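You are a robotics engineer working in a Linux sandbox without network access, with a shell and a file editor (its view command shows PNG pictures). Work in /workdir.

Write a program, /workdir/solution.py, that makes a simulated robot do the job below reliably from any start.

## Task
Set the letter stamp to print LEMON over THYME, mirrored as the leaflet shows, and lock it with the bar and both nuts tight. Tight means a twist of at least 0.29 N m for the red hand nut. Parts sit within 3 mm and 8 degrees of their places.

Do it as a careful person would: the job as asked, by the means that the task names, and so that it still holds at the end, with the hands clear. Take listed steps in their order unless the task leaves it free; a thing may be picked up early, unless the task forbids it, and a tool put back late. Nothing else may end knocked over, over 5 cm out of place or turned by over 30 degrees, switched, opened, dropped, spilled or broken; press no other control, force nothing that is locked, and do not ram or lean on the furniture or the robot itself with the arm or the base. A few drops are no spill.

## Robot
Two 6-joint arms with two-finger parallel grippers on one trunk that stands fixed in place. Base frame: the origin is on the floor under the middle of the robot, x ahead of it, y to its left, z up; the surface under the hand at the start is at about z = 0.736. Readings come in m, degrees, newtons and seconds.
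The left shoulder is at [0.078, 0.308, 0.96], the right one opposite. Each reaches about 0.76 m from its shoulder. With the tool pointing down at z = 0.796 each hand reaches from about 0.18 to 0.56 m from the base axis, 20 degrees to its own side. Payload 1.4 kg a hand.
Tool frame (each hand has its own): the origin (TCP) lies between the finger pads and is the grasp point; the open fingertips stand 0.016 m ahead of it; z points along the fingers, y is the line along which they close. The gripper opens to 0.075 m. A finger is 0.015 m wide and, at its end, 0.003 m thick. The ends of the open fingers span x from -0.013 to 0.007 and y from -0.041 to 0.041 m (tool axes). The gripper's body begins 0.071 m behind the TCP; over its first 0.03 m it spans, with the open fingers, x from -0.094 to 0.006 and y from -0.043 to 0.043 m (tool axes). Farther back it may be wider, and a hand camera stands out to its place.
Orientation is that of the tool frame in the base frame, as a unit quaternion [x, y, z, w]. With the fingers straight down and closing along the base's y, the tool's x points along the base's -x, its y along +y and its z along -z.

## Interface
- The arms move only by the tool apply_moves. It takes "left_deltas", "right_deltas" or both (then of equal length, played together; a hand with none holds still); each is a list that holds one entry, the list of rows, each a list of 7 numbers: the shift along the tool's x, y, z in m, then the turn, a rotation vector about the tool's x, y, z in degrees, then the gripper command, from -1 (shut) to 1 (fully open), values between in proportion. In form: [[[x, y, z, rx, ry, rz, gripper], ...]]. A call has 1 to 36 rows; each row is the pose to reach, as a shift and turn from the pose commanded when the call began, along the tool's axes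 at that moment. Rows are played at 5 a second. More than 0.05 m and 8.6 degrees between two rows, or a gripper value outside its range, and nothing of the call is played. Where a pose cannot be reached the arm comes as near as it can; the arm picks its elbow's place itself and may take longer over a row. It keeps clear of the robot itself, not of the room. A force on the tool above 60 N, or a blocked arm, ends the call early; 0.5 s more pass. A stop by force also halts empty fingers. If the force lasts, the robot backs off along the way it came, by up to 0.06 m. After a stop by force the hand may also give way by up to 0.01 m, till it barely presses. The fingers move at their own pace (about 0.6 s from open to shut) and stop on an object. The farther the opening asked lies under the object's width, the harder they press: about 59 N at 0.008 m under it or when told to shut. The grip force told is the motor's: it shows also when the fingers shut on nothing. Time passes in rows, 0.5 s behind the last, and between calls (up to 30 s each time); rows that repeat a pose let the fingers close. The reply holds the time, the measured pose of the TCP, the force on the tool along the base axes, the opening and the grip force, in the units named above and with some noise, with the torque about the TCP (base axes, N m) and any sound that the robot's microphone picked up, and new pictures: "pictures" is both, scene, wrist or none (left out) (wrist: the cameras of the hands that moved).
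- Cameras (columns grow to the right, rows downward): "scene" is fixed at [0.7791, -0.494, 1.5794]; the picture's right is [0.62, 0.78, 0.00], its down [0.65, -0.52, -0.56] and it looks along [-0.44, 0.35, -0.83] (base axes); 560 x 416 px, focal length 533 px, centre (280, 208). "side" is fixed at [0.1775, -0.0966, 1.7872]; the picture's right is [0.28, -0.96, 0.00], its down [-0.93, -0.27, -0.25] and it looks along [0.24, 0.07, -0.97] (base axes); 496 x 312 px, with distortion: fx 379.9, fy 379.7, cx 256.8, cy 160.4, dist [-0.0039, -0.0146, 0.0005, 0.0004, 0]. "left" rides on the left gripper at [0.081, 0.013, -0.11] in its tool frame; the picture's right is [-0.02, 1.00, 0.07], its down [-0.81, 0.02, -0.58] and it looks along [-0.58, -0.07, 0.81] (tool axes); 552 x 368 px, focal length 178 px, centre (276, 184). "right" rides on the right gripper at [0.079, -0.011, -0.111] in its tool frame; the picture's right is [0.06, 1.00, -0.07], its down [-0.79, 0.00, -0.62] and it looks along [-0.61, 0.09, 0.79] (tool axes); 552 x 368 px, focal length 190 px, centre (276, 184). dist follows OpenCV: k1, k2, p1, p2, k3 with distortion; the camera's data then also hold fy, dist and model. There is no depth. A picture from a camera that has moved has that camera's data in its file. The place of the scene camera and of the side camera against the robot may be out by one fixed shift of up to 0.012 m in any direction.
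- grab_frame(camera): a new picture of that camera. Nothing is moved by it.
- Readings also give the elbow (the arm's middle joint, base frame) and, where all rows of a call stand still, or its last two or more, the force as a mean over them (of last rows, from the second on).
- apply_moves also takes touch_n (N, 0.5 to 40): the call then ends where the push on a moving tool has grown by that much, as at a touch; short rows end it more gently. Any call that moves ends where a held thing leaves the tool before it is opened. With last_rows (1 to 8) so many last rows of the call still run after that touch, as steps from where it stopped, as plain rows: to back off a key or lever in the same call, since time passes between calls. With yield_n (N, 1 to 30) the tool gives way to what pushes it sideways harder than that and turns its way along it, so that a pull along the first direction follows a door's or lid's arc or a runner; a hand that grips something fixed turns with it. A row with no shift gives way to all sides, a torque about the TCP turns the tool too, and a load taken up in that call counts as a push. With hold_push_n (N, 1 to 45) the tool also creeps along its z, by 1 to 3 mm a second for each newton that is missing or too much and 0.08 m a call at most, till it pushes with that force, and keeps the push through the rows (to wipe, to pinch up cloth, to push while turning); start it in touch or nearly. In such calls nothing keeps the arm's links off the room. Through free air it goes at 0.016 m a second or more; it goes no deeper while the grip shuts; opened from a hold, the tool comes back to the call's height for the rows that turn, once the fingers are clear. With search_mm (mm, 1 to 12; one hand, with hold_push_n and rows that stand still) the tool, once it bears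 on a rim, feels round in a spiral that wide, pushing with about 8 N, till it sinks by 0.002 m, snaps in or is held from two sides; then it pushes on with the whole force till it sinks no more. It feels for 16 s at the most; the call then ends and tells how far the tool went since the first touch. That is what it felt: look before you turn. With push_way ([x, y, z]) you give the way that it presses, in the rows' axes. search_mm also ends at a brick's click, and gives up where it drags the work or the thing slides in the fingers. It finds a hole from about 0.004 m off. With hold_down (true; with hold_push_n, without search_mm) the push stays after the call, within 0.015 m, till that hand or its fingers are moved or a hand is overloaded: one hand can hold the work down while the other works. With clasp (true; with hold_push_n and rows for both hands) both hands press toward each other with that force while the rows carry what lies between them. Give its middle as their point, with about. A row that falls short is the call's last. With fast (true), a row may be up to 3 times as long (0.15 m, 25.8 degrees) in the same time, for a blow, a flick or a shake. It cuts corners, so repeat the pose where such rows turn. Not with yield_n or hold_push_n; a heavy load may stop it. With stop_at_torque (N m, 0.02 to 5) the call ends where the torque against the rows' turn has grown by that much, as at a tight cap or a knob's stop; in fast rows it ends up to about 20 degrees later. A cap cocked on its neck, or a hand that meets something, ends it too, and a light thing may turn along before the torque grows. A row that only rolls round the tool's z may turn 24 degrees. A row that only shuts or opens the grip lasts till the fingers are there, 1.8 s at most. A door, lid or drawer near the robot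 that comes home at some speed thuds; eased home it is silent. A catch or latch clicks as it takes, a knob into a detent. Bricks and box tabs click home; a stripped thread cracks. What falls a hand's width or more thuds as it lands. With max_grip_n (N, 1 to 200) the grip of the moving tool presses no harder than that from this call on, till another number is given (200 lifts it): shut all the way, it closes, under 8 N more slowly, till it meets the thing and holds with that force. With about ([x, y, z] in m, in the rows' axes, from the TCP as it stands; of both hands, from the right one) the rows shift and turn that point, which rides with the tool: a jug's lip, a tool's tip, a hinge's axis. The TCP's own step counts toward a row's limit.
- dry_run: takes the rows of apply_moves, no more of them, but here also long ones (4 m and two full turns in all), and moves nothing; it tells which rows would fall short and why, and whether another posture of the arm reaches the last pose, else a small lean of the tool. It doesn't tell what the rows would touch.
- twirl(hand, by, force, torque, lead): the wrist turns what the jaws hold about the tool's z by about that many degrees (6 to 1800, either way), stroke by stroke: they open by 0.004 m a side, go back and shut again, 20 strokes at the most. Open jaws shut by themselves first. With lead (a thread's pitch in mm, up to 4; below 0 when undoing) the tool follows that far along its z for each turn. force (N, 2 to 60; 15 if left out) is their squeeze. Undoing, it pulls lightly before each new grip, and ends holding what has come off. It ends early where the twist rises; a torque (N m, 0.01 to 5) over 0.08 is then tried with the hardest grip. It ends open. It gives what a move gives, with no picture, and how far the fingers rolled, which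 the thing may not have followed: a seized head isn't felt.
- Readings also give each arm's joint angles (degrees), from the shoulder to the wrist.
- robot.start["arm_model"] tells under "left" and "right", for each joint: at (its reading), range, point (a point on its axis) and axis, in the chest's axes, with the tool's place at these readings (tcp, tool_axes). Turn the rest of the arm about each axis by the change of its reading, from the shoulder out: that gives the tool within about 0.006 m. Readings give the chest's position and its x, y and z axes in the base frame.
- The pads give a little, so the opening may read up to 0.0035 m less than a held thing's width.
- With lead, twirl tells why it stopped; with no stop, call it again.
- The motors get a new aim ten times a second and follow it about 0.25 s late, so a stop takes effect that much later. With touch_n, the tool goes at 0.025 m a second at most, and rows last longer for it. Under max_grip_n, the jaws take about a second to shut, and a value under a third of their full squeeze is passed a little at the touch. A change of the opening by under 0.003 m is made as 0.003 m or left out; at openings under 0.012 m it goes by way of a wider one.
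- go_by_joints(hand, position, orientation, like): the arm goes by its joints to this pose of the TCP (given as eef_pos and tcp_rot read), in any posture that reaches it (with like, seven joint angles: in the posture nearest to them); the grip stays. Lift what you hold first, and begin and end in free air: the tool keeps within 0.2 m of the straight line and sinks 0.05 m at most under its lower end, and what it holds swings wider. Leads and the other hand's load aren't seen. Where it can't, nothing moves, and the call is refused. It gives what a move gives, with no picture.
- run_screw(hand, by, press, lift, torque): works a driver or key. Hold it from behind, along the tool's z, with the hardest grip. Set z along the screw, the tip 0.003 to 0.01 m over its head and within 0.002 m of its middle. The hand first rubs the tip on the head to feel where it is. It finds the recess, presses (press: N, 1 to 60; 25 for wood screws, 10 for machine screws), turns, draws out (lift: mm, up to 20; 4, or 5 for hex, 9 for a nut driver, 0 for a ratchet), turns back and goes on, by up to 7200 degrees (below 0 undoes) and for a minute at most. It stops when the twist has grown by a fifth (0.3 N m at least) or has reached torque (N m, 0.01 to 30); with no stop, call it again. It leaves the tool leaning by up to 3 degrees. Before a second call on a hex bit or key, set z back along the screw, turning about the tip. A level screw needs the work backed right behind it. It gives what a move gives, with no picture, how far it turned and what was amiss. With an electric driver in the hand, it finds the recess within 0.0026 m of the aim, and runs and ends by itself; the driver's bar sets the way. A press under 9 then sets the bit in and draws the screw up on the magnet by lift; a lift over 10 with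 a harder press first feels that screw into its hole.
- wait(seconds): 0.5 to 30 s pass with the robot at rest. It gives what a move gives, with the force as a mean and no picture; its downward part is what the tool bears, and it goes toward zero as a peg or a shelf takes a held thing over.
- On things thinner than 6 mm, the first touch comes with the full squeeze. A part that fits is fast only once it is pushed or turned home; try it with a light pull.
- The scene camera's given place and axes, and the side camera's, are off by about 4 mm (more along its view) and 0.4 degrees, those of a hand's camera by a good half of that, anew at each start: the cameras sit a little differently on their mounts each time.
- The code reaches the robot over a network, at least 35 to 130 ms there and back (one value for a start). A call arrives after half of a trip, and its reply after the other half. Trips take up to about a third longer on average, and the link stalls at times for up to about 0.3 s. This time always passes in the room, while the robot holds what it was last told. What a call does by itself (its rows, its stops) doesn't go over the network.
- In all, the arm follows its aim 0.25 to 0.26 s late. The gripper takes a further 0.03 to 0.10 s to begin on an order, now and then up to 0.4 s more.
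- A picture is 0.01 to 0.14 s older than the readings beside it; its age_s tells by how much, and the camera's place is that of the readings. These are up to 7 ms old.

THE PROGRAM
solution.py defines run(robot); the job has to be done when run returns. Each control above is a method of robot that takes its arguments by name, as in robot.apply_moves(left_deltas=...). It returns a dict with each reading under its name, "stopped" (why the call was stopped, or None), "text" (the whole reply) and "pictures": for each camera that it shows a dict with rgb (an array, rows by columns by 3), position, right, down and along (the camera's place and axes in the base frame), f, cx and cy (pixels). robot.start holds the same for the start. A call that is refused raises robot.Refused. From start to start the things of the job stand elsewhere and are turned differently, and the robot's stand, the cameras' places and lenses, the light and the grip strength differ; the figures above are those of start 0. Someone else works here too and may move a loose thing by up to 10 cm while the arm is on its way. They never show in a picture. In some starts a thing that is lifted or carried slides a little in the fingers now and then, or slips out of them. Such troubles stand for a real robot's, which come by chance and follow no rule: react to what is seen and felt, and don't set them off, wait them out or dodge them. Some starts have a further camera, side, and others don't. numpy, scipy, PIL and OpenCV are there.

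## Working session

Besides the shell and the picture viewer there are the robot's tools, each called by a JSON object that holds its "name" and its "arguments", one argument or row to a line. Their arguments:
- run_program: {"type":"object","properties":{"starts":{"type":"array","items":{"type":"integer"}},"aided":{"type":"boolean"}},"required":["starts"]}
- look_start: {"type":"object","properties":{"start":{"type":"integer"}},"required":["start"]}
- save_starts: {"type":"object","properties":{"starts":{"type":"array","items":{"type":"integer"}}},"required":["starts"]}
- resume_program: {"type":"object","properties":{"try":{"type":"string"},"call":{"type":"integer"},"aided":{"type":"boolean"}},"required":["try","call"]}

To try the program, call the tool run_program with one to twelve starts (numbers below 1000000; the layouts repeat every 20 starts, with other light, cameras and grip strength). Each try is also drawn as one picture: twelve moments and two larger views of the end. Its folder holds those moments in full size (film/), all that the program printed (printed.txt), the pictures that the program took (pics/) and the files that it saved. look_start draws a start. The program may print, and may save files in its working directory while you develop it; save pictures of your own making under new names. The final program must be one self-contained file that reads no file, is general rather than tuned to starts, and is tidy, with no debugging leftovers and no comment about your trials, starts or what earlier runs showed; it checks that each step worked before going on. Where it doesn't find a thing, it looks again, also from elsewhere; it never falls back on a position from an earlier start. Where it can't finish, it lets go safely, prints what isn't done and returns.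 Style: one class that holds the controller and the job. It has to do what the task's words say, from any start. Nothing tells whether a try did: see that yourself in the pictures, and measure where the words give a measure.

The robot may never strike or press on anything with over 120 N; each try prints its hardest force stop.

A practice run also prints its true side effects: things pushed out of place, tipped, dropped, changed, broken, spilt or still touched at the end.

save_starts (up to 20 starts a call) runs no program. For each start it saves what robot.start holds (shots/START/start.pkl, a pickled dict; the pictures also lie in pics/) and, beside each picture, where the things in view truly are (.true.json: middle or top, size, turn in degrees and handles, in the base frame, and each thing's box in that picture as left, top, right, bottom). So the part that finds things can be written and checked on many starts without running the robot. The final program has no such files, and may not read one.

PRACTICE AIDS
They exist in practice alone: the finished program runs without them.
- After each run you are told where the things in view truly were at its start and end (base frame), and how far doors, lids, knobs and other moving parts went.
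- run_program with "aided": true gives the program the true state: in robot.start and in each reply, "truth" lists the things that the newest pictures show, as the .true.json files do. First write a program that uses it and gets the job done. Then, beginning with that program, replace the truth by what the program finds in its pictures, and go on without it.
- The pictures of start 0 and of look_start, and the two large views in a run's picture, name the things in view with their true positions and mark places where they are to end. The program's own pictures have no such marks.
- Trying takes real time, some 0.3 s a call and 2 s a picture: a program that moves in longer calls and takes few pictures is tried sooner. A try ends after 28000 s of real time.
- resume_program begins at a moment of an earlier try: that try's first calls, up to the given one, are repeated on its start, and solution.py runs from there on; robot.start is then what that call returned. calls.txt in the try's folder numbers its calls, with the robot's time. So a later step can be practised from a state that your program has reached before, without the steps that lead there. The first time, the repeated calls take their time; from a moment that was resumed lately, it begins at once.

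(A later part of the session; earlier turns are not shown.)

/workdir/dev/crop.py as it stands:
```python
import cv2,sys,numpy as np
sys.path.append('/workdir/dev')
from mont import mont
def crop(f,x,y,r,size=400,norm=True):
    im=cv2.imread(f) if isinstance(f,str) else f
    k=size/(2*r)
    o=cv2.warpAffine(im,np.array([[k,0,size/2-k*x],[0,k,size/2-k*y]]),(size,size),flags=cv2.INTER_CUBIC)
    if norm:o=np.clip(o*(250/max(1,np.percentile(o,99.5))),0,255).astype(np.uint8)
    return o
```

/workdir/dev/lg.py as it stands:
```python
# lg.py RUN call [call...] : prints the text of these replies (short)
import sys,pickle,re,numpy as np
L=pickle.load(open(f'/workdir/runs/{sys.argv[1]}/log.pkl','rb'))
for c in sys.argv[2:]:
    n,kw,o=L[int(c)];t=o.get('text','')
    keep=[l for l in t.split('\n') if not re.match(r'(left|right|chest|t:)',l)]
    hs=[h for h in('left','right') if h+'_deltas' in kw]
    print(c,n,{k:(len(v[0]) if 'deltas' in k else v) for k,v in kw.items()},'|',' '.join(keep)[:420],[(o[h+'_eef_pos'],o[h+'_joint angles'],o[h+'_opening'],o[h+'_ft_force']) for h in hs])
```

```bash
cd /workdir; cat src/p4_plan.py src/p5_job.py
```

```text
# ---------------------------------------------------------------- arm errors and planning

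# How far the readings may be off: six joint zeros, sag of four joints (degrees), the camera's mount (mm, degrees).
# Together they turn the tool by degrees, but shift it by no more than some millimetres.
USUAL_ERRORS = np.array([0, 0, 0, 0, 0, 0, 0.5, -1.7, -0.4, 0.3, 0, 0, 0, 0, 0, 0])
ERROR_SPREAD = np.array([1, 3, 4, 4, 3, 3, 0.5, 0.7, 0.6, 0.6, 2, 2, 2, 0.2, 0.2, 0.2])
TOOL_SHIFT = np.array([0.0025, 0.004, 0.0025])
JOINT_FRICTION = np.array([0.05, 0.3, 0.08, 0.48, 0.48, 0.55])
TRIM_GAIN = np.array([0.15, 0.3, 0.5, 0.2, 0.1, 0.1])
JOINT_DELAY = np.array([0, 0, 0, 0.45, 0.45, 0.45])
VECTOR_UNIT = np.array([MM, MM, MM, 1, 1, 1])
PAD, TIP = 0.010, 0.016
HAND_OUTLINE = np.array([(x, side * y, z) for side in (-1, 1) for x, y, z in (
    (-0.094, 0.047, -0.066), (-0.094, 0.047, -0.1), (0.015, 0.047, -0.066), (0.097, 0.027, -0.095), (0.097, 0.027, -0.125))])

# The robot keeps these balls round a hand (middle, radius) off its shelf (front, top) and off the arm's foot.
HAND_BALLS = np.array([(x, side * y, z, radius) for side in (-1, 1) for x, y, z, radius in (
    (10, 37, 5, 19), (-21, 20, -41, 58), (-38, 11, -82, 74), (90, 5, -127, 24))]) * MM
SHELF, ARM_FOOT = (0.15, 0.854), 0.045


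def joint_error(errors, joints):
    """True less read joint angles: a fixed part, and a part that grows with the lever of the arm's weight."""
    q = np.radians(np.moveaxis(joints, -1, 0))
    tool, forearm = -np.sin(q[1] + q[2] + q[3]), np.sin(q[1] + q[2] - 0.24)
    levers = [0 * tool, np.sin(q[1]) + 0.5 * forearm + 0.2 * tool - 1.2, forearm + 0.4 * tool - 1, tool, np.cos(q[4]), 0 * tool]
    return errors[:6] + np.stack(levers, -1) * np.pad(errors[6:10], 1)


def grid(*axes):
    return [axis.ravel() for axis in np.meshgrid(*axes, indexing="ij")]


def trunk_room(hand, joints):
    """How far the hand stays off the trunk, as the robot itself reckons it."""
    middles = carry_points(forward(hand, joints), HAND_BALLS[:, :3])
    shelf = norm(np.maximum(middles[..., ::2] - SHELF, 0), axis=-1)
    foot = norm((middles - ARM_BASE[hand])[..., :2], axis=-1) - ARM_FOOT
    return (np.minimum(shelf, foot) - HAND_BALLS[:, 3]).min(-1)


def strain(hand, joints):
    """Cost of each posture: it grows near the joints' ends, a straight elbow and the trunk, and is infinite beyond."""
    room = np.minimum(joints - JOINT_LOW, JOINT_HIGH - joints) / [10, 10, 30, 6, 20, 12]
    within = (room > 0).all(1)
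    room[within, 0] = np.minimum(room[within, 0], (trunk_room(hand, joints[within]) + 0.005) / 0.04)
    return np.where((room > 0).all(1), (np.maximum(1 - room, 0)**2 + 4 * np.exp(-12 * abs(room))).sum(1), np.inf)


def box_points(low, high, step):
    """Points on the faces of a box."""
    points = np.stack(grid(*(np.linspace(a, b, int((b - a) / step) + 2) for a, b in zip(low, high))), 1)
    return points[((points == low) | (points == high)).any(1)]


def gripper_points(opening):
    """Points on the fingers, the body and the camera of a hand, in its tool frame."""
    parts = [box_points((-0.094, -0.047, -0.1), (0.012, 0.047, -0.066), 0.02),
             box_points((0.067, -0.027, -0.125), (0.097, 0.027, -0.095), 0.02)]
    for side in (-1, 1):
        tip, pad, root = finger_corners(side, opening).reshape(3, 4, 3)
        rings = np.concatenate([np.linspace(tip, pad, 3, endpoint=False), np.linspace(pad, root, 8)])
        parts += [rings.reshape(-1, 3), (rings[:, :2] + rings[:, 2:]).reshape(-1, 3) / 2]
    return np.concatenate(parts)


def lowest(poses, points):
    """Height of the lowest of the points that ride with each pose."""
    return (poses[..., 2, :3] @ points.T).min(-1) + poses[..., 2, 3]


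def ease(count):
    """Shares of a way from 0 to 1, in steps that begin and end gently."""
    return (1 - np.cos(np.linspace(0, np.pi, count + 1))) / 2


def between(begin, end, shares):
    step = to_vector(inv(begin) @ end)
    return np.array([begin @ from_vector(share * step) for share in shares])


def carry_points(poses, points):
    """The points that ride with each of the poses."""
    return points @ np.swapaxes(poses[..., :3, :3], -1, -2) + poses[..., None, :3, 3]


def gap(points, pose, size):
    """Distance from points to a box that stands on the origin of `pose`; below zero inside it."""
    beyond = abs(apply(inv(pose), points) - [0, 0, size[2] / 2]) - size / 2
    return norm(np.maximum(beyond, 0), axis=-1) + np.minimum(beyond.max(-1), 0)


def same_turns(name):
    return turn(2, np.arange(0, 360, SYMMETRY.get(name, 360)))


def nearest_turn(name, pose, like):
    """Of the poses in which a part looks the same, the one that is turned most like another."""
    poses = pose @ same_turns(name)
    return poses[(poses[:, :3, :3] * like[:3, :3]).sum((1, 2)).argmax()]


def along_ray(pose, eye, rise):
    """A pose that is slid along its line of sight until it has risen by that much."""
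    ray = (pose - eye)[:3, 3]
    return shift(*ray * rise / min(ray[2], -0.5 * norm(ray))) @ pose


def alike(thing, other, tolerance):
    """Whether two readings show the same part in about the same pose."""
    change = to_vector(inv(other.pose) @ nearest_turn(thing.name, thing.pose, other.pose))
    return thing.name == other.name and norm(change[:3]) < tolerance and norm(change[3:]) < 15


def dipped(scale, side, across, along, height, share=1.0, yaw=0.0):
    """Pose against its seat of a block that is tilted to dip one corner of its foot.

    The corner's place is given in mm from the pocket's corner under it: inward, and up from the rim.
    """
    corner = np.multiply([-SIZE["block"][0] / 2, side * SIZE["block"][1] / 2, 0], scale * MM)
    place = corner + np.multiply([across, -side * along, POCKET_DEPTH * scale + height], MM)
    return turn(2, yaw) @ shift(*place) @ turn(1, -15 * share) @ turn(0, -9.5 * side * share) @ shift(*-corner)


def hooked(place, hole, along, aside, height, pitch=0.0, yaw=0.0):
    """Pose of a part that is tilted about its hole, which lies at `hole` on its x; the offsets from `place` are in mm."""
    return place @ shift(along * MM, aside * MM, height * MM) @ turn(2, yaw) @ turn(1, pitch) @ shift(-hole)


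def tween(*steps):
    """Values for each row, from steps that give the row at which they are reached and then the values."""
    rows, *columns = np.transpose(steps)
    return np.transpose([np.interp(np.arange(rows[-1] + 1), rows, column) for column in columns])


def spiral(spacing, count):
    """Evenly spread points round the origin, from the inside out."""
    steps = np.arange(count)
    return spacing * steps[:, None]**0.5 * np.stack([np.cos(2.4 * steps), np.sin(2.4 * steps)], 1)


def wobble(steps, amplitudes, period):
    """Adds a swing that dies away at both ends."""
    rows = np.arange(len(steps))
    return steps + np.outer(np.sin(2 * np.pi * rows / period) * np.minimum(rows, rows[::-1]).clip(0, 5) / 5, amplitudes)


def insertion(press):
    """The way of a block into its pocket, as arguments of dipped; the aim lies deeper by `press` mm."""
    return tween((0, 4, 4.5, 3, 1, 0), (4, 4, 4.5, -4.5, 1, 0), (12, 1, -8, -4.5 - press, 1, 0), (20, -7, -6, -5.5 - press, 1, 0),
                 (36, -5, -6, -8 - press / 2, 0, 0), (40, -3, -3, -10, 0, 2), (44, 3, 2, -10, 0, -2), (48, 0, 0, -13, 0, 0))


# The way of the bar down its stud, as arguments of hooked.
BAR_PITCH = 14
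SINKING = wobble(tween((0, 0, 0, -5, BAR_PITCH, 0), (8, -1, 0, -7, 12, 0), (28, 0, 0, -12, 9, 0)), [0, 4, 0, 0, 0], 10)
LOWERING = wobble(tween((0, 0, 0, -12, 9, 0), (25, -1, 0, -10, 1, 0), (60, -1, 0, -21, -3, 0), (66, 0, 0, -21, 0, 0)),
                  [0, 0, 0, 0, 2.5], 9)


def upright(hand, poses, roll=0.0):
    """Level poses in the same places, turned so that the wrist of a hand on a nut there is rolled that far."""
    level = turn(2, heading((poses[..., :3, 3] - ARM_BASE[hand]).T) - 90 - roll)
    level[..., :3, 3] = poses[..., :3, 3]
    return level


@lru_cache(maxsize=None)
def grips_of(kind, scale):
    """Ways to hold a part: the tool's poses in its frame, the widths held, and the costs of carrying and of fitting it so.

    A lean above zero tips the hand toward its camera. A block is held off-centre, so that the fingers miss its neighbour.
    """
    leans, back = [-50, -40, -30, -20, -10, 0, 7, 14, 21, 30, 38, 44, 49], 0
    if kind == "block":
        x, yaw, lean = grid([0], range(0, 360, 90), range(-130, 131, 10))
        z, width = STEM - 6 + 0.15 * np.maximum(lean - 110, 0), np.where(yaw % 180, *STEM_SIZE)
        cost = np.where((yaw % 180 == 0) & (lean < -80), np.inf, 0)
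        usable = [(yaw == 0) & (abs(lean - 20) <= 10), (yaw == 180) & (abs(lean) <= 20)]
        fitting = np.select(usable, [((lean - 15) / 15)**2, (lean / 20)**2], np.inf)
        back = np.select(usable, [10 - 0.18 * lean, -3.5 - 0.1 * lean]) * MM
    elif kind == "nut":
        x, yaw, lean, back = grid([0], [90], leans, [0, 0.004, 0.008])
        z, width, cost = 9.5, SIZE["nut"][0] + 0 * x, (back / 0.003)**2
        fitting = np.where((lean == 0) & (back == 0), 0, np.inf)
    elif kind == "bar":
        x, yaw, lean = grid([-62, -30, 0, 30, 62], [0], leans)
        z, width, cost = 7.5, SIZE["bar"][1] + 0 * x, abs(x) / 50
        fitting = np.where((x == 62) & (abs(lean - BAR_PITCH) < 8), ((lean - BAR_PITCH) / 5)**2, np.inf)
    elif kind == "stamp":
        x, yaw, lean = grid([-STUD_X, STUD_X], [yaw for yaw in range(0, 360, 15) if abs(yaw % 180 - 90) <= 45], leans)
        z, width = PLATE + 9, 5 + 0 * x
        fitting = cost = ((yaw % 180 - 90) / 25)**2
    else:
        x, yaw, lean = grid([0], [0, 180], leans)
        z, width = PLATE + 9, SIZE["bar"][1] + 2 * STEM_SIZE[1] + 0 * x
        fitting = cost = (lean / 40)**2
    poses = shift(x * scale * MM, 0, z * scale * MM) @ turn(2, yaw) @ shift(-back) @ turn(1, -lean) @ DOWN @ shift(z=-PAD)
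    return SimpleNamespace(poses=poses, widths=width * scale * MM, carrying=cost, fitting=fitting)


@lru_cache(maxsize=None)
def braces(scale):
    """The tool's poses beside the stamp in which shut fingers keep it from turning along with the nut on its +x stud."""
    yaw, outward, aside = grid(range(0, 360, 45), (15, 30, 45), (-20, 0, 20))
    stud = STUD_X * scale * MM
    poses = shift(-stud, 0, 0.012) @ turn(1, -outward) @ turn(0, aside) @ turn(2, yaw) @ DOWN @ shift(z=-TIP)
    points = carry_points(poses, gripper_points(0.0))
    bulge = -np.where(points[..., 2] < PLATE * MM, points[..., 1], 1).min(1)
    poses = (shift(y=SIZE["stamp"][1] / 2 * scale * MM + bulge) @ poses)[bulge < 0.025]
    return poses[norm(carry_points(poses, gripper_points(0.0))[..., :2] - [stud, 0], axis=2).min(1) > 0.13]


# ---------------------------------------------------------------- the controller and the job

OPEN, SHUT = 0.075, 0.0
FINGER_ROOM = 0.016
ROUGH_TABLE_HEIGHT = 0.736
TRAVEL_HEIGHT = 0.072
GROUND_CELL = 0.004
RELAY_COST = 4.0
TIGHT = 0.42
PATIENCE = 6000
PARK = {hand: shift(0.28, 1.15 * ARM_BASE[hand][1], 0.95) @ DOWN for hand in HANDS}


class StampSetter:
    """A step that meets a setback raises InterruptedError and is begun again; RuntimeError gives the job up."""

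    def __init__(self, robot):
        self.robot, self.reply = robot, robot.start
        self.table, self.scale = ROUGH_TABLE_HEIGHT, 1.0
        self.things, self.fitted, self.tight, self.arms = [], (), (), {}
        self.stamp = self.berth = self.ground = self.middle = None
        self.limits, self.relays, self.burdens = (0.5, -0.4, 0.4), 0, {}
        for hand in HANDS:
            mount = inv(self.read_pose(hand)) @ camera_pose(robot.grab_frame(camera=hand)["pictures"][hand])
            self.arms[hand] = SimpleNamespace(aim=self.read_pose(hand), opening=OPEN, given_mount=mount, parked=False,
                                              errors=USUAL_ERRORS, trim=np.zeros(6), adrift=False,
                                              load=None, failures=[])

    # ------------------------------------------------------------ readings

    def read_pose(self, hand):
        pose = shift(*self.reply[hand + "_eef_pos"])
        pose[:3, :3] = Rotation.from_quat(self.reply[hand + "_tcp_rot"]).as_matrix()
        return pose

    def true_pose(self, hand, joints):
        return forward(hand, joints + joint_error(self.arms[hand].errors, joints))

    def tool(self, hand):
        return self.true_pose(hand, inverse(hand, self.read_pose(hand)))

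    def joints_for(self, hand, poses):
        joints, errors = inverse(hand, poses), self.arms[hand].errors
        return joints - joint_error(errors, joints - joint_error(errors, joints))

    def mount(self, hand):
        arm = self.arms[hand]
        return arm.given_mount @ from_vector(arm.errors[10:] * VECTOR_UNIT)

    def size_of(self, name):
        return np.multiply(SIZE[kind_of(name)], self.scale * MM)

    def corners_of(self, name, margin=0.0):
        length, width, height = self.size_of(name)
        return np.array([(*p, z) for p in rectangle(length + 2 * margin, width + 2 * margin) for z in (-margin, height + margin)])

    def seat_pose(self, seat, stamp=None):
        return (self.stamp.pose if stamp is None else stamp) @ shift(*np.multiply(seat[1:], self.scale * MM))

    def pending(self):
        """The seats that are not done with, in their order."""
        return [seat for seat in SEATS if seat not in (self.tight if seat[0] == "nut" else self.fitted)]

    def look(self, hand):
        """A picture from a hand's camera, without the fingers and the gripper's body."""
        tool, opening = self.tool(hand), self.reply[hand + "_opening"]
        view = make_view(self.robot.grab_frame(camera=hand)["pictures"][hand], tool @ self.mount(hand))
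        body = list(product((-0.09, 0.014), (-0.048, 0.048), (-0.066, -0.16)))
        for corners in (finger_corners(-1, opening), finger_corners(1, opening), body):
            hide(view, apply(tool, corners))
        view.hand, view.joints = hand, inverse(hand, self.read_pose(hand))
        return view

    # ------------------------------------------------------------ moving

    def play(self, hand, joints, **options):
        """Runs through rows of joint angles; False if one of the stops in `options` ended them early."""
        arm = self.arms[hand]
        poses = forward(hand, np.clip(joints + arm.trim, JOINT_LOW - 4, JOINT_HIGH + 4))
        for first in range(0, len(poses), 36):
            part = poses[first:first + 36]
            rows = [[*row, 2 * arm.opening / OPEN - 1] for row in to_vector(inv(arm.aim) @ part).tolist()]
            self.reply = self.robot.apply_moves(**{hand + "_deltas": [rows]}, fast=not options, **options)
            ended = self.reply["stopped"] or "out of reach" in self.reply["text"]
            arm.aim, arm.parked = part[-1], False
            for halted in HANDS if ended else ():
                self.arms[halted].aim, self.arms[halted].adrift = self.read_pose(halted), True
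            if arm.load and self.reply[hand + "_opening"] < 0.4 * arm.load.width:
                raise InterruptedError("the load slipped out")
            if ended and not options:
                raise InterruptedError(self.reply["stopped"] or "out of reach")
            if ended:
                return False
        return True

    def restate_aim(self, hand):
        """After a stop it is only roughly known where the arms aim; this makes it exact again."""
        arm = self.arms[hand]
        with suppress(self.robot.Refused):
            self.reply = self.robot.go_by_joints(
                hand=hand, position=arm.aim[:3, 3].tolist(), like=list(self.reply[hand + "_joint angles"]),
                orientation=Rotation.from_matrix(arm.aim[:3, :3]).as_quat().tolist())
            arm.adrift = self.reply["stopped"]
        note("  restated", arm.adrift, to_vector(inv(arm.aim) @ self.read_pose(hand)) / VECTOR_UNIT)

    def set_fingers(self, hand, opening):
        """Opens or shuts the fingers, with the arm's aim eased to where the arm is."""
        arm, joints = self.arms[hand], inverse(hand, self.read_pose(hand))
        if norm((arm.aim - self.read_pose(hand))[:3, 3]) > 0.002 and opening > arm.opening:
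            self.play(hand, [joints])
        arm.opening = opening
        self.play(hand, [joints, joints])

    def follow(self, hand, poses, **options):
        """Moves the tool through poses; each joint's aim leads by what its friction and its delay (in rows) hold it back."""
        joints = self.joints_for(hand, np.concatenate([[self.tool(hand)], poses, poses[-1:]]))
        steps = np.diff(joints, axis=0)
        lead = JOINT_FRICTION * np.clip(steps[:-1] / 0.002, -1, 1) + JOINT_DELAY * steps[1:]
        return self.play(hand, joints[1:-1] + lead, **options)

    def glide(self, hand, *goals, speed=0.06):
        """Moves the tool along straight lines; a long way down goes slowly and ends where the tool meets something."""
        guard = {"touch_n": 30} if (self.tool(hand) - goals[-1])[2, 3] > 0.028 else {}
        lines = []
        for begin, end in zip((self.tool(hand), *goals), goals):
            way = norm(to_vector(inv(begin) @ end) * [1, 1, 1, MM, MM, MM])
            lines.append(between(begin, end, ease(round(2.5 + 5 * way / (0.024 if guard else speed)))[1:]))
        if not self.follow(hand, np.concatenate(lines), **guard):
            raise InterruptedError("the hand met something")

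    def settle(self, hand, goal, tolerance=0.001):
        """Brings the tool to a pose in free air, learning how far its joints rest off their aims; gives the miss."""
        arm = self.arms[hand]
        for _ in range(3):
            q0 = inverse(hand, self.read_pose(hand))  #dev
            self.glide(hand, goal)
            short = self.joints_for(hand, goal) - inverse(hand, self.read_pose(hand))
            note("  settle", (goal - self.tool(hand))[:3, 3] * 1000, "dq", self.joints_for(hand, goal) - q0, "res", short, "trim", arm.trim)
            miss = norm((goal - self.tool(hand))[:3, 3])
            if miss < 0.007:
                arm.trim = np.clip(arm.trim + TRIM_GAIN * short.clip(-0.7, 0.7), -3 * TRIM_GAIN, 3 * TRIM_GAIN)
            if miss < tolerance:
                break
        return miss

    def riding_points(self, hand):
        """Outermost points of a hand and of its load, in the tool's frame."""
        arm = self.arms[hand]
        parts = [HAND_OUTLINE, finger_corners(-1, arm.opening), finger_corners(1, arm.opening)]
        if arm.load:
            parts.append(apply(arm.load.held, self.corners_of(arm.load.name)))
        return np.concatenate(parts)

    def raised(self, hand, pose):
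        """The pose above this one from which a hand may travel; where room is short there, it lies a little aside."""
        rise, offsets = max(0.0, self.table + TRAVEL_HEIGHT - lowest(pose, self.riding_points(hand))), spiral(0.003, 1000)
        poses = shift(*offsets.T, rise) @ pose
        return poses[(strain(hand, self.joints_for(hand, poses)) + norm(offsets, axis=1) / 0.035).argmin()]

    def rise(self, hand):
        tool = self.tool(hand)
        above = self.raised(hand, tool)
        way = (above - tool)[:3, 3]
        if way[2] > 0.005:
            clear = [shift(z=min(way[2], 0.03)) @ tool] if norm(way[:2]) > 0.004 else []
            self.glide(hand, *clear, above, speed=0.1)

    def travel(self, hand, goal):
        """Goes by the joints to a pose in free air, clear of the trunk and no lower than the straight line."""
        if goal is not PARK[hand]:
            self.park(other_than(hand))
        self.rise(hand)
        if self.arms[hand].adrift:
            self.restate_aim(hand)
        begin, end = inverse(hand, self.arms[hand].aim), self.joints_for(hand, goal)
        for count in range(2, 80):
            share = ease(count)
            poses = self.true_pose(hand, begin + share[:, None] * (end - begin))
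            low = lowest(poses, self.riding_points(hand))
            poses[:, 2, 3] += np.maximum(low[0] + share * (low[-1] - low[0]) - low, 0)
            poses[:, 0, 3] += np.maximum(0.015 - trunk_room(hand, self.joints_for(hand, poses)), 0)
            steps = to_vector(inv(poses[:-1]) @ poses[1:])
            if max(norm(steps[:, :3], axis=1).max() / 0.05, norm(steps[:, 3:], axis=1).max() / 21) < min(count / 7, 1)**2:
                break
        self.play(hand, self.joints_for(hand, np.concatenate([poses[1:], poses[-1:]])))

    def move_over(self, hand, pose):
        self.travel(hand, self.raised(hand, pose))

    def park(self, hand):
        if not self.arms[hand].parked:
            self.travel(hand, PARK[hand])
            self.arms[hand].parked = True

    def in_bounds(self, hand, poses):
        """Whether the hand keeps off the other hand, the table and whatever stands round the things."""
        x, y, z = np.moveaxis(carry_points(poses, HAND_OUTLINE), -1, 0)
        far, right, left = self.limits
        return ((x < far + 0.3 * (z - self.table)) & (y > right) & (y < left)
                & (y * np.sign(ARM_BASE[hand][1]) > -0.22) & (z > self.table)).all(-1)

    def widen_limits(self, *places):
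        for x, y, _ in places:
            far, right, left = self.limits
            self.limits = max(far, x + 0.025), min(right, y - 0.08), max(left, y + 0.08)

    def view_from_above(self, hands, spot, distance, floor, roll=None):
        """A picture of a spot by the hand that is best placed, with no part of it under `floor`; None if out of reach."""
        tilts, rolls, ahead, aside = grid(range(-20, 61, 10), range(-100, 101, 20), (5, 15, 25), range(-45, 46, 15))
        choices = []
        for hand in hands:
            poses = turn(2, heading(spot - ARM_BASE[hand])) @ turn(1, -tilts) @ turn(2, rolls) @ DOWN
            rays = (poses @ turn(1, -ahead) @ turn(0, aside))[:, :3, 2]
            poses[:, :3, 3] = spot - poses[:, :3, :3] @ self.mount(hand)[:3, 3]
            away = (self.table + floor - lowest(poses, self.riding_points(hand))) / np.maximum(-rays[:, 2], 1e-3)
            away = np.maximum(away, distance)
            poses[:, :3, 3] -= rays * away[:, None]
            change = rolls - (-inverse(hand, self.arms[hand].aim)[5] if roll is None else roll)
            cost = (5 * away + 5 * (1 + rays[:, 2]) + abs(change) / 120 + (aside / 60)**2 + ((ahead - 15) / 25)**2
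                    + 0.2 * strain(hand, self.joints_for(hand, poses)) + np.where(self.in_bounds(hand, poses), 0, np.inf))
            choices.append((cost.min(), hand, poses[cost.argmin()]))
        cost, hand, pose = min(choices)
        if np.isinf(cost):
            return None
        self.rise(hand)
        self.arms[hand].opening = SHUT if self.arms[hand].load else OPEN
        self.travel(hand, pose)
        return self.look(hand)
```

```bash
cd /workdir; python dev/lg.py 047_start337 822 823 824 825 826 827 828 829 830 831 843 844 845 846 847 848 849 850 2>&1 | cut -c1-260; cat dev/tr.py; cat dev/pv.py
```

```text
822 apply_moves {'right_deltas': 5, 'fast': True} |  [([0.4837, -0.2508, 0.7975], [9.5, 46.3, 0.0, 81.0, 55.2, 82.4, -82.7], 0.0648, [0.4, 1.3, 9.2])]
823 apply_moves {'right_deltas': 3, 'fast': True} |  [([0.4823, -0.2498, 0.8026], [9.6, 46.0, 0.0, 80.3, 56.6, 82.4, -82.5], 0.0651, [0.6, 0.1, -3.0])]
824 apply_moves {'right_deltas': 2, 'fast': True} |  [([0.4832, -0.2496, 0.8044], [9.7, 46.0, 0.0, 79.9, 57.0, 82.5, -82.4], 0.0481, [0.9, 0.7, 2.6])]
825 apply_moves {'right_deltas': 36, 'fast': True} |  [([0.4677, -0.084, 0.807], [31.9, 57.0, 0.0, 59.4, 64.6, 87.9, -59.3], 0.0481, [-8.4, -10.6, 6.6])]
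826 apply_moves {'right_deltas': 7, 'fast': True} |  [([0.4631, -0.039, 0.8075], [36.7, 64.4, 0.0, 45.3, 71.3, 88.4, -54.6], 0.0481, [-4.1, -9.4, 8.1])]
827 apply_moves {'right_deltas': 1, 'fast': True} |  [([0.4641, -0.041, 0.8088], [36.5, 64.1, 0.0, 45.6, 71.3, 88.8, -54.7], 0.0481, [3.4, 2.6, 2.4])]
828 apply_moves {'right_deltas': 2, 'fast': True} |  [([0.4639, -0.0408, 0.8089], [36.6, 64.1, 0.0, 45.5, 71.3, 88.9, -54.7], 0.0651, [-1.3, -1.1, 1.6])]
829 apply_moves {'right_deltas': 4, 'fast': True} |  [([0.4646, -0.0413, 0.8385], [36.6, 63.6, 0.0, 39.8, 77.6, 89.0, -54.7], 0.0651, [-2.3, -1.1, -2.2])]
830 apply_moves {'right_deltas': 1, 'fast': True} |  [([0.4658, -0.0416, 0.839], [36.4, 63.9, 0.0, 39.2, 77.8, 89.0, -54.7], 0.0651, [0.9, -0.8, 1.2])]
831 apply_moves {'right_deltas': 2, 'fast': True} |  [([0.4649, -0.0422, 0.8378], [36.4, 63.8, 0.0, 39.6, 77.7, 89.0, -54.7], 0.0751, [3.3, 2.4, 0.6])]
843 apply_moves {'right_deltas': 5, 'fast': True} |  [([0.4656, -0.0453, 0.7992], [34.0, 60.3, 0.0, 54.3, 64.0, 83.0, -56.4], 0.0648, [-0.5, 0.9, 10.0])]
844 apply_moves {'right_deltas': 3, 'fast': True} |  [([0.4663, -0.0454, 0.8065], [34.0, 59.3, 0.0, 54.5, 64.3, 82.9, -56.6], 0.0651, [-2.1, -0.5, -2.2])]
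845 apply_moves {'right_deltas': 2, 'fast': True} |  [([0.4659, -0.046, 0.8108], [34.0, 58.8, 0.0, 54.5, 64.8, 83.0, -56.6], 0.0485, [7.6, 5.2, 5.6])]
846 apply_moves {'right_deltas': 15, 'fast': True} | heard: thud, thud, thud, thud [([0.4583, -0.0483, 0.8231], [36.8, 61.0, 0.0, 48.5, 71.9, 90.5, -53.3], 0.0111, [-3.6, -6.2, 26.2])]
847 apply_moves {'right_deltas': 3, 'fast': True} |  [([0.4602, -0.0501, 0.8404], [36.5, 60.5, 0.0, 45.6, 75.2, 90.8, -53.5], 0.0081, [-2.9, -2.0, -3.1])]
848 apply_moves {'right_deltas': 7, 'fast': True} |  [([0.4246, 0.0205, 0.881], [45.8, 52.4, 0.0, 51.1, 69.3, 91.3, -51.7], 0.0747, [3.8, 4.1, -0.3])]
849 grab_frame {'camera': 'right'} | taken []
850 apply_moves {'right_deltas': 7, 'fast': True} |  [([0.4579, -0.0579, 0.8365], [31.8, 49.1, 0.0, 66.3, 59.2, 78.9, -56.9], 0.0747, [10.3, 6.2, -0.2])]
# tr.py RUN name p0 p1 : true poses of the things of that name over pictures p0..p1
import sys,pickle
L=[l for l in pickle.load(open(f'/workdir/runs/{sys.argv[1]}/log.pkl','rb')) if l[2]['pictures']]
def tname(t):
    n=t['name'];return 'stamp' if 'stamp block' in n else 'nut' if 'nut' in n else 'bar' if 'bar' in n else n[7].upper() if 'block' in n else 'mat'
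last=None
for p in range(int(sys.argv[3]),min(len(L),int(sys.argv[4])+1)):
    s=' '.join(f"{tname(t)}{[round(x*1000) for x in t['centre']]} {t['yaw']:.0f}/{t['tilt']}".replace(', ',',') for t in L[p][2].get('truth',[]) if tname(t) in sys.argv[2].split(','))
    if s and s!=last: print(p,s)
    last=s or last
# pv.py run mode n...   pictures by their number p..; mode f=full, c=crop round the fingers
import sys,glob,os;sys.path.append('/workdir/dev')
from crop import *
d='/workdir/runs/'+sys.argv[1];F=sorted(glob.glob(d+'/pics/*.png'),key=lambda f:int(os.path.basename(f).split('_')[0]));N=sorted({int(os.path.basename(f).split('_')[0]) for f in F});ims=[]
for n in sys.argv[3:]:
    f=[f for f in F if int(os.path.basename(f).split('_')[0])==N[int(n)]][0]
    im=cv2.imread(f) if sys.argv[2]=='f' else crop(f,276,165,{'c':55,'m':100}[sys.argv[2]],330)
    cv2.putText(im,n,(2,14),0,.5,(255,0,0),1);ims.append(im)
cv2.imwrite('/workdir/dev/a.png',mont(ims,min(len(ims),2 if sys.argv[2]=='f' else 4)))
```

```bash
cd /workdir; python dev/pv.py 047_start337 f 225 226 229 230
```

```text
(no output)
```

View /workdir/dev/a.png

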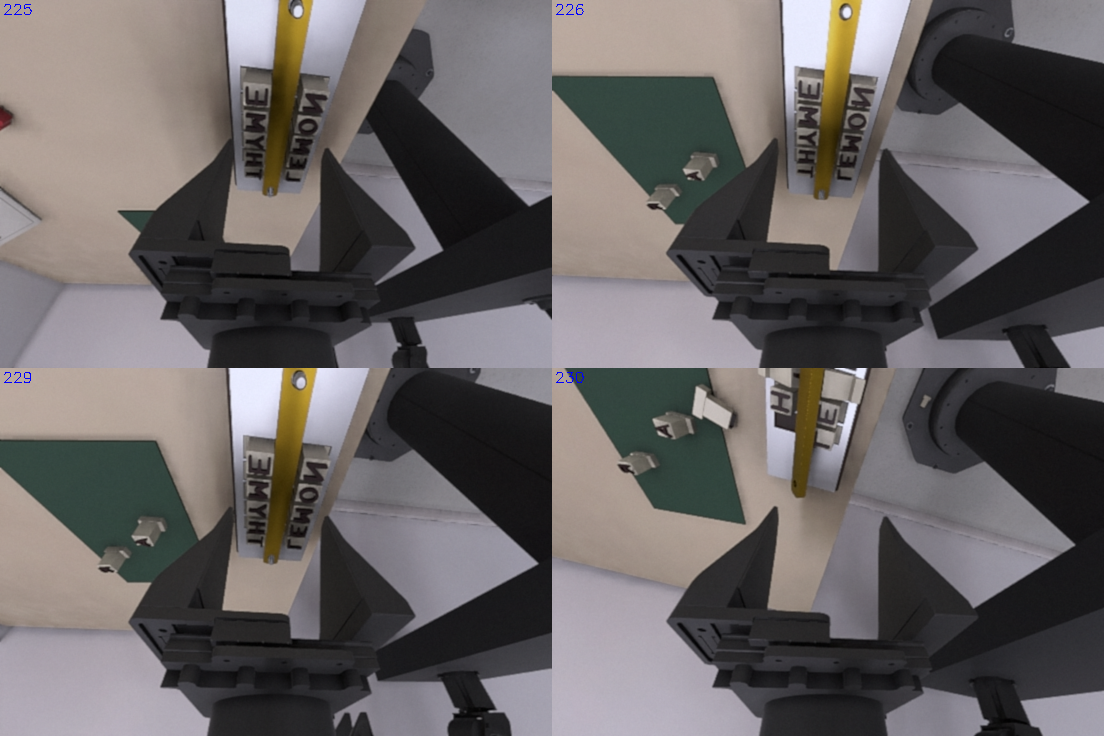

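```bash
cd /workdir; python dev/tr.py 047_start337 stamp,mat,bar,M 223 231; cat src/p7_plan.py
```

```text
223 stamp[481,-247,775] -90/0 M[499,-264,791] 90/0 M[463,-247,791] 89/0 bar[481,-248,787] -90/0 mat[632,55,752] -85/0
224 stamp[481,-247,775] -90/0 M[499,-264,791] 90/0 M[463,-247,791] 89/0 bar[481,-248,787] -90/0 mat[627,-439,752] -92/0
226 stamp[462,-40,775] -91/0 M[479,-58,791] 89/0 M[445,-39,791] 89/0 bar[462,-40,787] -91/0 mat[632,55,752] -85/0
230 stamp[460,-41,775] -91/0 M[479,-66,797] 95/40 M[442,-41,794] 89/52 bar[457,-42,810] -91/128 mat[632,55,752] -85/0

    # ------------------------------------------------------------ planning

    def room_at(self, points, without=None, trust=0.0):
        """Distance from points to the nearest thing; the stamp counts as high as its type."""
        room = np.full(points.shape[:-1], 1.0)
        for thing in self.things:
            if thing is not without and thing.trust > trust:
                size = self.size_of(thing.name) * ([1, 1, 1.8] if thing.name == "stamp" else 1)
                room = np.minimum(room, gap(points, thing.pose, size))
        return room

    def effort(self, hand, poses):
        """Cost of bringing the tool to each pose and of lifting it from there; infinite where it can't be done."""
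        cost, steep = np.full(poses.shape[:-2], np.inf), poses[..., 2, 2] < -0.55
        poses = poses[steep]
        there, lifted = (strain(hand, self.joints_for(hand, shift(z=rise) @ poses)) for rise in (0, 0.03))
        cost[steep] = there + 0.3 * lifted + 2 * (1 + poses[:, 2, 2]) + np.where(self.in_bounds(hand, poses), 0, np.inf)
        for failed in self.arms[hand].failures:
            cost[steep] += 2 * np.exp(-(((poses - failed) / [0.7, 0.7, 0.7, 0.03])**2).sum((1, 2)))
        return cost

    def crowding(self, poses, opening, thing):
        """Cost of how near the open hand comes to other things and to the set type at each pose."""
        rooms = []
        for batch in np.array_split(poses, 1 + len(poses) // 1000):
            points = carry_points(batch, gripper_points(opening))
            room, low = np.ones(points.shape[:2]), points[..., 2] < self.table + TRAVEL_HEIGHT + 0.01
            room[low] = self.room_at(points[low], thing)
            if self.fitted and thing is self.stamp:
                room = np.minimum(room, gap(points, thing.pose, self.size_of("stamp") * [0.45, 0.63, 1.8]))
            rooms.append(room.min(1))
        return (np.maximum(0.012 - np.concatenate(rooms), 0) / 0.004)**3

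    def feeling_effort(self, hand, poses, thing, opening):
        """Cost of lowering the open fingers from each grasp of a thing until they press on the surface under it."""
        deep = shift(z=lowest(thing.pose, self.corners_of(thing.name)) - lowest(poses, finger_corners(1, 0)) - 0.005) @ poses
        return self.effort(hand, deep) + self.crowding(deep, opening, thing)

    def opening_for(self, thing, width):
        """The opening with which the fingers go down round a thing; they have to clear a block's foot."""
        return max(width, self.size_of("block")[1] * (thing.name in STROKES)) + FINGER_ROOM

    def bracing_effort(self, hand, seat, stamps):
        """The poses in which a hand may brace the stamp for a nut, and their costs, for each pose of the stamp."""
        stamps = stamps @ turn(2, 180 * (seat[1] < 0))
        poses, askew = stamps[:, None] @ braces(self.scale), 1 + stamps[:, 1, 0] * np.sign(ARM_BASE[hand][1])
        return poses, self.effort(hand, poses) + (5 * askew[:, None])**2

    def fitting_effort(self, hand, seat, stamps):
        """Cost of fitting a part with each grip, for each pose of the stamp."""
        grips, place = grips_of(kind_of(seat[0]), self.scale), self.seat_pose(seat, stamps)
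        usable = np.isfinite(grips.fitting)

        def effort(poses):
            return self.effort(hand, poses[:, None] @ grips.poses[usable])

        cost = np.tile(grips.fitting, (len(stamps), 1))
        if seat[0] == "nut":
            cost[:, usable] += 2 * effort(upright(hand, place))
        elif seat[0] == "bar":
            cost[:, usable] += effort(place) + effort(place @ turn(1, BAR_PITCH)) + self.effort(hand, self.on_far_end(stamps))[:, None]
        else:
            cost[:, usable] += effort(place) + np.minimum(*(effort(place @ dipped(self.scale, side, 0, 0, 0)) for side in (-1, 1)))
        return cost

    def tightening_effort(self, hand, seat, stamps):
        return self.fitting_effort(hand, seat, stamps).min(1) + self.bracing_effort(other_than(hand), seat, stamps)[1].min(1)

    def stamp_path(self, berth):
        """The stamp's way to a berth: straight, or bowed so that it keeps off the mats and the table's edge."""
        shares = np.linspace(0, 1, 9)
        paths = shift(*spiral(0.012, 30).T[..., None] * np.sin(np.pi * shares)) @ between(self.stamp.pose, berth, shares)
        return paths[np.minimum(self.footing_of(paths), 0.016).sum(1).round(4).argmax()]

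    def room_by_path(self, points, path):
        return np.min([gap(points, pose, self.size_of("stamp")) for pose in path], 0)

    def resting_places(self, thing):
        """Poses in which a part could be put down for a while, a row for those that look the same, and the rows' costs."""
        spots = self.ground.places[::5, ::5][self.ground.footing[::5, ::5] > 0.02]
        spots = spots + np.outer(self.ground_at(self.ground.mats, spots), [0, 0, MAT * MM])
        attitudes = turn(2, np.arange(0, SYMMETRY.get(thing.name, 360), 15))
        if thing.pose[2, 2] < 0.7:
            lying = shift(*-self.middle_of(thing)[:2], -lowest(thing.pose, self.corners_of(thing.name))) @ thing.pose
            attitudes = np.concatenate([attitudes, turn(2, np.arange(0, 360, 15)) @ lying])
        poses = shift(*spots.T)[:, None] @ attitudes
        length = self.size_of(thing.name)[0] / 2 - 0.01
        points = carry_points(poses, np.outer(np.linspace(-length, length, 7) if thing.name == "bar" else [0], [1, 0, 0]))
        room = np.minimum.reduce([self.room_at(points, thing), self.room_by_path(points, self.stamp_path(self.berth)),
                                  self.ground_at(self.ground.footing, points) + 0.012]).min(-1)
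        cost = (np.maximum(0.055 - room, 0) / 0.02)**2 + (np.maximum(0.03 - room, 0) / 0.003)**2 + (spots[:, 1:2] / 0.45)**6
        cost[room < 0.021] = np.inf
        tiles = np.round(spots[:, :2] / 0.06) @ [1, 100]
        order = np.argsort(cost.min(1) + 0.1 * spots[:, 0])
        chosen = order[np.unique(tiles[order], return_index=True)[1]]
        usable = np.isfinite(cost[chosen])
        return poses[chosen][usable][:, None] @ same_turns(thing.name), cost[chosen][usable][:, None]

    def reach_effort(self, thing, poses):
        """Cost of the easiest grip on a part in each of the poses."""
        grips, period = grips_of(kind_of(thing.name), self.scale), SYMMETRY.get(thing.name, 360)
        angles = np.arange(0, 360, 10 if thing.name == "nut" else period)[:, None]
        grasps = poses[:, None, None] @ turn(2, angles) @ grips.poses
        return np.min([self.effort(hand, grasps) + grips.carrying + (wrap(angles, period) / 7)**2 for hand in HANDS], (0, 2, 3))

    def plan_rake(self, thing):
        """The hand that rakes a part nearer, the pose against the part that lays its shut fingers over the far edge, and the way."""
        hand = min(HANDS, key=lambda hand: norm(self.middle_of(thing) - ARM_BASE[hand]))
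        outward = turn(2, heading(self.middle_of(thing) - ARM_BASE[hand]))
        points = apply(inv(outward) @ thing.pose, shape_of(thing.name, self.scale).points)
        edge = outward @ shift(points[:, 0].max() + 0.005, np.median(points[:, 1]), points[:, 2].max())
        tilts, rolls = grid((45, 50, 55), range(-100, 101, 10))
        poses = edge @ turn(1, -tilts) @ turn(2, rolls) @ DOWN @ shift(z=-TIP)
        efforts = self.effort(hand, poses) + self.crowding(poses, SHUT, thing)
        angles, lengths = grid(range(-20, 21, 10), (0.03, 0.045, 0.06, 0.075))
        ways = (outward @ turn(2, angles) @ shift(-lengths))[:, :3, 3]
        path = self.middle_of(thing) + ways[:, None] * np.linspace(0, 1.3, 9)[:, None]
        room = np.minimum(self.room_at(path, thing).min(1), self.ground_at(self.ground.footing, path[:, 6]) + 0.012)
        costs = self.reach_effort(thing, shift(*ways.T) @ thing.pose).clip(0, 20) + (np.maximum(0.04 - room, 0) / 0.005)**2
        costs += abs(angles) / 20 + 30 * (np.diff(self.ground_at(self.ground.mats, path)) == 1).cumsum(1).sum(1)
        note("rake", thing.name, hand, efforts.min(), tilts[efforts.argmin()], rolls[efforts.argmin()], costs.min(), ways[costs.argmin()])
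        return SimpleNamespace(hand=hand, grip=inv(thing.pose) @ poses[efforts.argmin()], way=ways[costs.argmin()],
                               cost=efforts.min() + costs.min())

    def plan(self, thing, seat, direct=True):
        """The best hand and grip for a part, and where to put it down if it can't go to its seat in that grip.

        Putting down costs more each time, so that a part is not passed round for ever.
        """
        grips, turns = grips_of(kind_of(thing.name), self.scale), same_turns(thing.name)
        holds = np.concatenate([grips.poses] * len(HANDS))
        opening, relay_cost = grips.widths.max() + FINGER_ROOM, RELAY_COST * max(self.relays, 1)

        def efforts(poses):
            cost = np.concatenate([self.effort(hand, poses[:, None] @ grips.poses) + grips.carrying for hand in HANDS], 1)
            which, ways = np.nonzero(np.isfinite(cost))
            cost[which, ways] += self.crowding(poses[which] @ holds[ways], opening, thing)
            return cost

        slacks = np.array([0, -10, 10, -20, 20] if thing.name != "bar" and thing.pose[2, 2] > 0.7 else [0])
        starts = (thing.pose @ turns[:, None] @ turn(2, slacks)).reshape(-1, 4, 4)
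        takes = efforts(starts) + np.tile(slacks / 7, len(turns))[:, None]**2
        which, ways = np.nonzero(np.isfinite(takes))
        grasps = starts[which] @ holds[ways]
        feeling = [self.feeling_effort(hand, grasps, thing, self.opening_for(thing, grips.widths.max())) for hand in HANDS]
        takes[which, ways] += np.minimum(np.choose(ways // len(grips.poses), feeling) / 6, 2)**2
        fits = np.concatenate([self.fitting_effort(hand, seat, self.berth[None])[0] for hand in HANDS])
        take = takes.min(0)
        choices = [((take + fits).min() if direct else np.inf, (take + fits).argmin(), None)]
        if choices[0][0] > take.min() + fits.min() + relay_cost or not direct:
            spots, spot_costs = self.resting_places(thing)
            rests = efforts(spots.reshape(-1, 4, 4)).reshape(len(spots), len(turns), len(holds)) + spot_costs[..., None]
            onward = fits
            for _ in range(3):
                relays = relay_cost + rests + (rests + onward).min((1, 2), keepdims=True, initial=12 * relay_cost)
                onward = np.minimum(fits, relays.min((0, 1), initial=np.inf))
            total = (take + relays).reshape(-1, len(holds))
            choices += zip(total.min(1), total.argmin(1), spots.reshape(-1, 4, 4))
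        cost, way, spot = min(choices, key=lambda choice: choice[0])
        hand, k = divmod(way, len(grips.poses))
        same, slack = divmod(takes[:, way].argmin(), len(slacks))
        thing.pose = thing.pose @ turns[same]
        note("plan", thing.name, HANDS[hand], "cost", cost, "take", take[way], "grip", k, "slack", slacks[slack], "tilt", np.degrees(np.arccos(-(thing.pose @ grips.poses[k])[2, 2].clip(-1, 1))), "direct" if spot is None else spot[:2, 3])
        return SimpleNamespace(hand=HANDS[hand], grip=grips.poses[k], slack=slacks[slack], width=grips.widths[k], spot=spot, cost=cost)

    def seat_effort(self, seat, stamps):
        """Cost of a seat's work for each pose of the stamp."""
        effort = self.tightening_effort if seat[0] == "nut" else lambda *arguments: self.fitting_effort(*arguments).min(1)
        return np.array([effort(hand, seat, stamps) for hand in HANDS])

    def workload(self, stamps):
        """Cost of the rest of the job for each pose of the stamp.

        A part on the far side has to be handed over, and the stamp can be moved again once the type, the bar or a nut is in.
        """
        costs = {}
        for seat in self.pending():
            places = [thing.pose[:3, 3] for thing in self.things if thing.name == seat[0]] or [self.stamp.pose[:3, 3]]
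            far = [[np.mean(norm((places - ARM_BASE[hand])[:, :2], axis=1) > 0.55)] for hand in HANDS]
            costs[seat] = (self.seat_effort(seat, stamps) + 0.5 * RELAY_COST * np.array(far)).min(0)
        setting = [costs.pop(seat) for seat in TYPE_SEATS if seat in costs]
        locking = np.minimum(sum(costs.values()), next(iter(costs.values())) + 3 * RELAY_COST)
        return sum(setting) + np.minimum(locking, 2 * RELAY_COST if setting else np.inf)

    def in_the_way(self, path):
        return [thing for thing in self.things if thing is not self.stamp and thing.trust and self.room_by_path(
            apply(thing.pose, box_points(*self.corners_of(thing.name)[[4, 1]], 0.03)), path).min() < 0.012]

    def burden_of(self, thing):
        """Cost of moving a thing out of the way; spare type is to stay where it is."""
        spare = thing.trust > 0.6 and thing.name in STROKES and thing.name not in "".join(ROWS)
        return self.burdens.get(thing.name, RELAY_COST * (50 if spare else 0.7))

    def rim_of(self, stamps):
        """Points round the stamp's foot in each pose."""
        length, width, _ = self.size_of("stamp")
        return carry_points(stamps, box_points((-length / 2, -width / 2, 0.002), (length / 2, width / 2, 0.002), 0.02))

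    def footing_of(self, stamps):
        """How far within the bare table the stamp stands in each pose."""
        return self.ground_at(self.ground.footing * (1 - self.ground.mats), self.rim_of(stamps)).min(-1)

    def overhangs(self):
        return self.ground_at(self.ground.inside, self.rim_of(self.stamp.pose)).min() < 0

    def choose_berth(self):
        """The best place for the stamp, and the hand and grip that carry it there; with the bar on, it is slid by its type."""
        sliding = BAR_SEAT in self.fitted
        grips = grips_of("type" if sliding else "stamp", self.scale)
        spots = self.ground.places[::4, ::4][(self.ground.footing * (1 - self.ground.mats))[::4, ::4] > 0.04]
        berths = (shift(*spots.T)[:, None] @ turn(2, np.arange(0, 360, 10))).reshape(-1, 4, 4)
        berths = berths[self.footing_of(berths) > 0.006]
        work = self.workload(shift(0.008) @ berths) + (np.maximum(0.03 - self.footing_of(berths), 0) / (0.018 if sliding else 0.009))**2
        best = np.argsort(work)[:400]
        berths, work, choices = berths[best], work[best], []
        for _ in range(1 if self.fitted else 2):
            start = self.stamp.pose = self.stamp.pose @ turn(2, 0 if self.fitted else 180)
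            choices.append((self.workload(start[None])[0] + RELAY_COST * (10 * self.overhangs() - 1), start, start, None, 0))
            paths = np.array([self.stamp_path(berth) for berth in berths])
            way = norm(np.diff(paths, axis=1) * [0.8, 0.8, 0.8, 8], axis=(2, 3)).sum(1)
            way += [sum(map(self.burden_of, self.in_the_way(path))) for path in paths]
            way += (1 + sliding) * RELAY_COST * (self.footing_of(paths[:, 2:]) == 0).sum(1)
            for hand in HANDS:
                take = (self.effort(hand, start @ grips.poses) + grips.carrying
                        + self.crowding(start @ grips.poses, grips.widths[0] + FINGER_ROOM, self.stamp))
                cost = (work + way)[:, None] + take + self.effort(hand, paths[:, 4::4, None] @ grips.poses).max(1)
                which, k = np.unravel_index(cost.argmin(), cost.shape)
                choices.append((cost.min(), start, berths[which], hand, k))
        cost, self.stamp.pose, self.berth, hand, k = min(choices, key=lambda choice: choice[0])
        note("berth", cost, "work", self.workload(self.berth[None]), self.berth[:2, 3], heading(self.berth[:, 0]), "from", self.stamp.pose[:2, 3], heading(self.stamp.pose[:, 0]), hand, k, [t.name for t in self.in_the_way(self.stamp_path(self.berth))], self.footing_of(self.stamp_path(self.berth)).min() * 1000)
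        if np.isinf(cost):
            raise RuntimeError("the stamp can't be brought within reach")
        return SimpleNamespace(hand=hand, grip=grips.poses[k], slack=0, width=grips.widths[k], spot=self.berth)
```

```bash
cd /workdir; cat dev/map.py; python dev/map.py 047_start337 832
```

```text
# map.py run call... : the believed table
exec(open('/workdir/dev/base.py').read())
def draw(J,extra=()):
    k=3;g=J.ground;im=np.dstack([(g.footing*4000).clip(0,160)+60]*3).astype(np.uint8);im[g.mats>0,0]//=2;im[g.mats>0,2]//=2
    im=cv2.resize(im,None,fx=k,fy=k,interpolation=cv2.INTER_NEAREST)
    def px(p): return np.round((((p[...,:2]-J.middle)/GROUND_CELL*[1,-1])+len(g.mats)//2+.5)*k).astype(np.int32)
    for t in list(J.things)+list(extra):
        c=(0,0,255) if t.trust>.3 else (255,0,0) if t.trust>0 else (255,255,0)
        cv2.polylines(im,[cv2.convexHull(px(apply(t.pose,J.corners_of(t.name))))],True,c,1)
        if t.trust>0: cv2.putText(im,t.name[:2],tuple(px(t.pose[:3,3])+[7,0]),0,.4,c,1)
    return im[:,130:600]
if __name__=='__main__':
    ims=[]
    for c in sys.argv[2:]:
        J=at(sys.argv[1],int(c)+1);ims.append(draw(J,[SimpleNamespace(name='stamp',pose=J.berth,trust=0)] if J.berth is not None else []))
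    cv2.imwrite('/workdir/dev/a.png',np.hstack(ims))
```

View /workdir/dev/a.png

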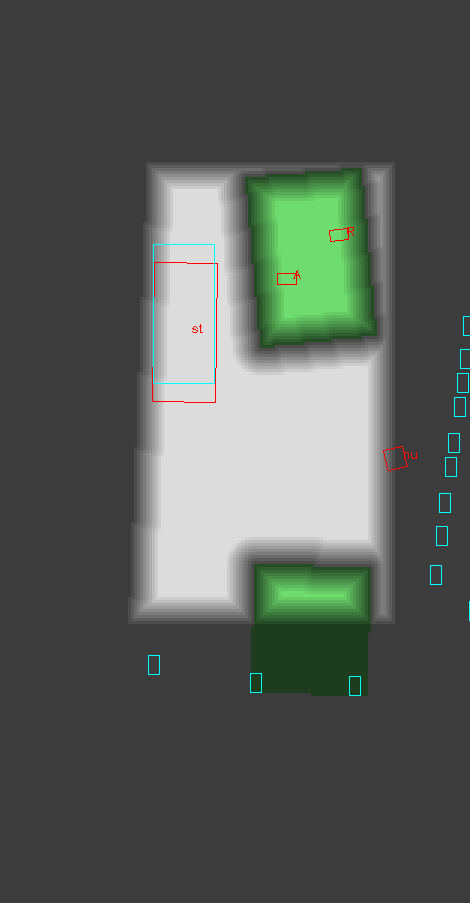

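```bash
cd /workdir; awk '$1>=813 && $1<=846' runs/047_start337/notes.txt | cut -c1-220; grep -l "grip 4[4-9]\.\|grip 5[0-3]\." runs/04[3-7]*/notes.txt; grep -n "^STEM\|^SIZE\|^PLATE\|STEM_SIZE =\|POCKET" src/p1_geom.py src/p2_shapes.py | head
```

```text
runs/043_start106/notes.txt
runs/043_start217/notes.txt
runs/044_start217/notes.txt
runs/045_start217/notes.txt
runs/046_start317/notes.txt
runs/047_start317/notes.txt
runs/047_start337/notes.txt
src/p2_shapes.py:5:PLATE, STUD, POCKET_DEPTH, PITCH, ROW, STUD_X = 32.0, 17.0, 8.0, 16.5, 17.0, 72.0
src/p2_shapes.py:6:FOOT, STEM, STEM_SIZE = 8.0, 30.5, (13.6, 15.8)
src/p2_shapes.py:7:SIZE = {"block": (13.6, 24.0, 33.0), "nut": (25.2, 25.2, 13.0), "bar": (167.6, 16.2, 8.0),
src/p2_shapes.py:14:TYPE_SEATS = [(letter, (2 - k) * PITCH, y, PLATE - POCKET_DEPTH) for word, y in ROWS.items() for k, letter in enumerate(word)]
src/p2_shapes.py:68:        plate, floor = [rectangle(172.0, 72.0)], PLATE - POCKET_DEPTH
```

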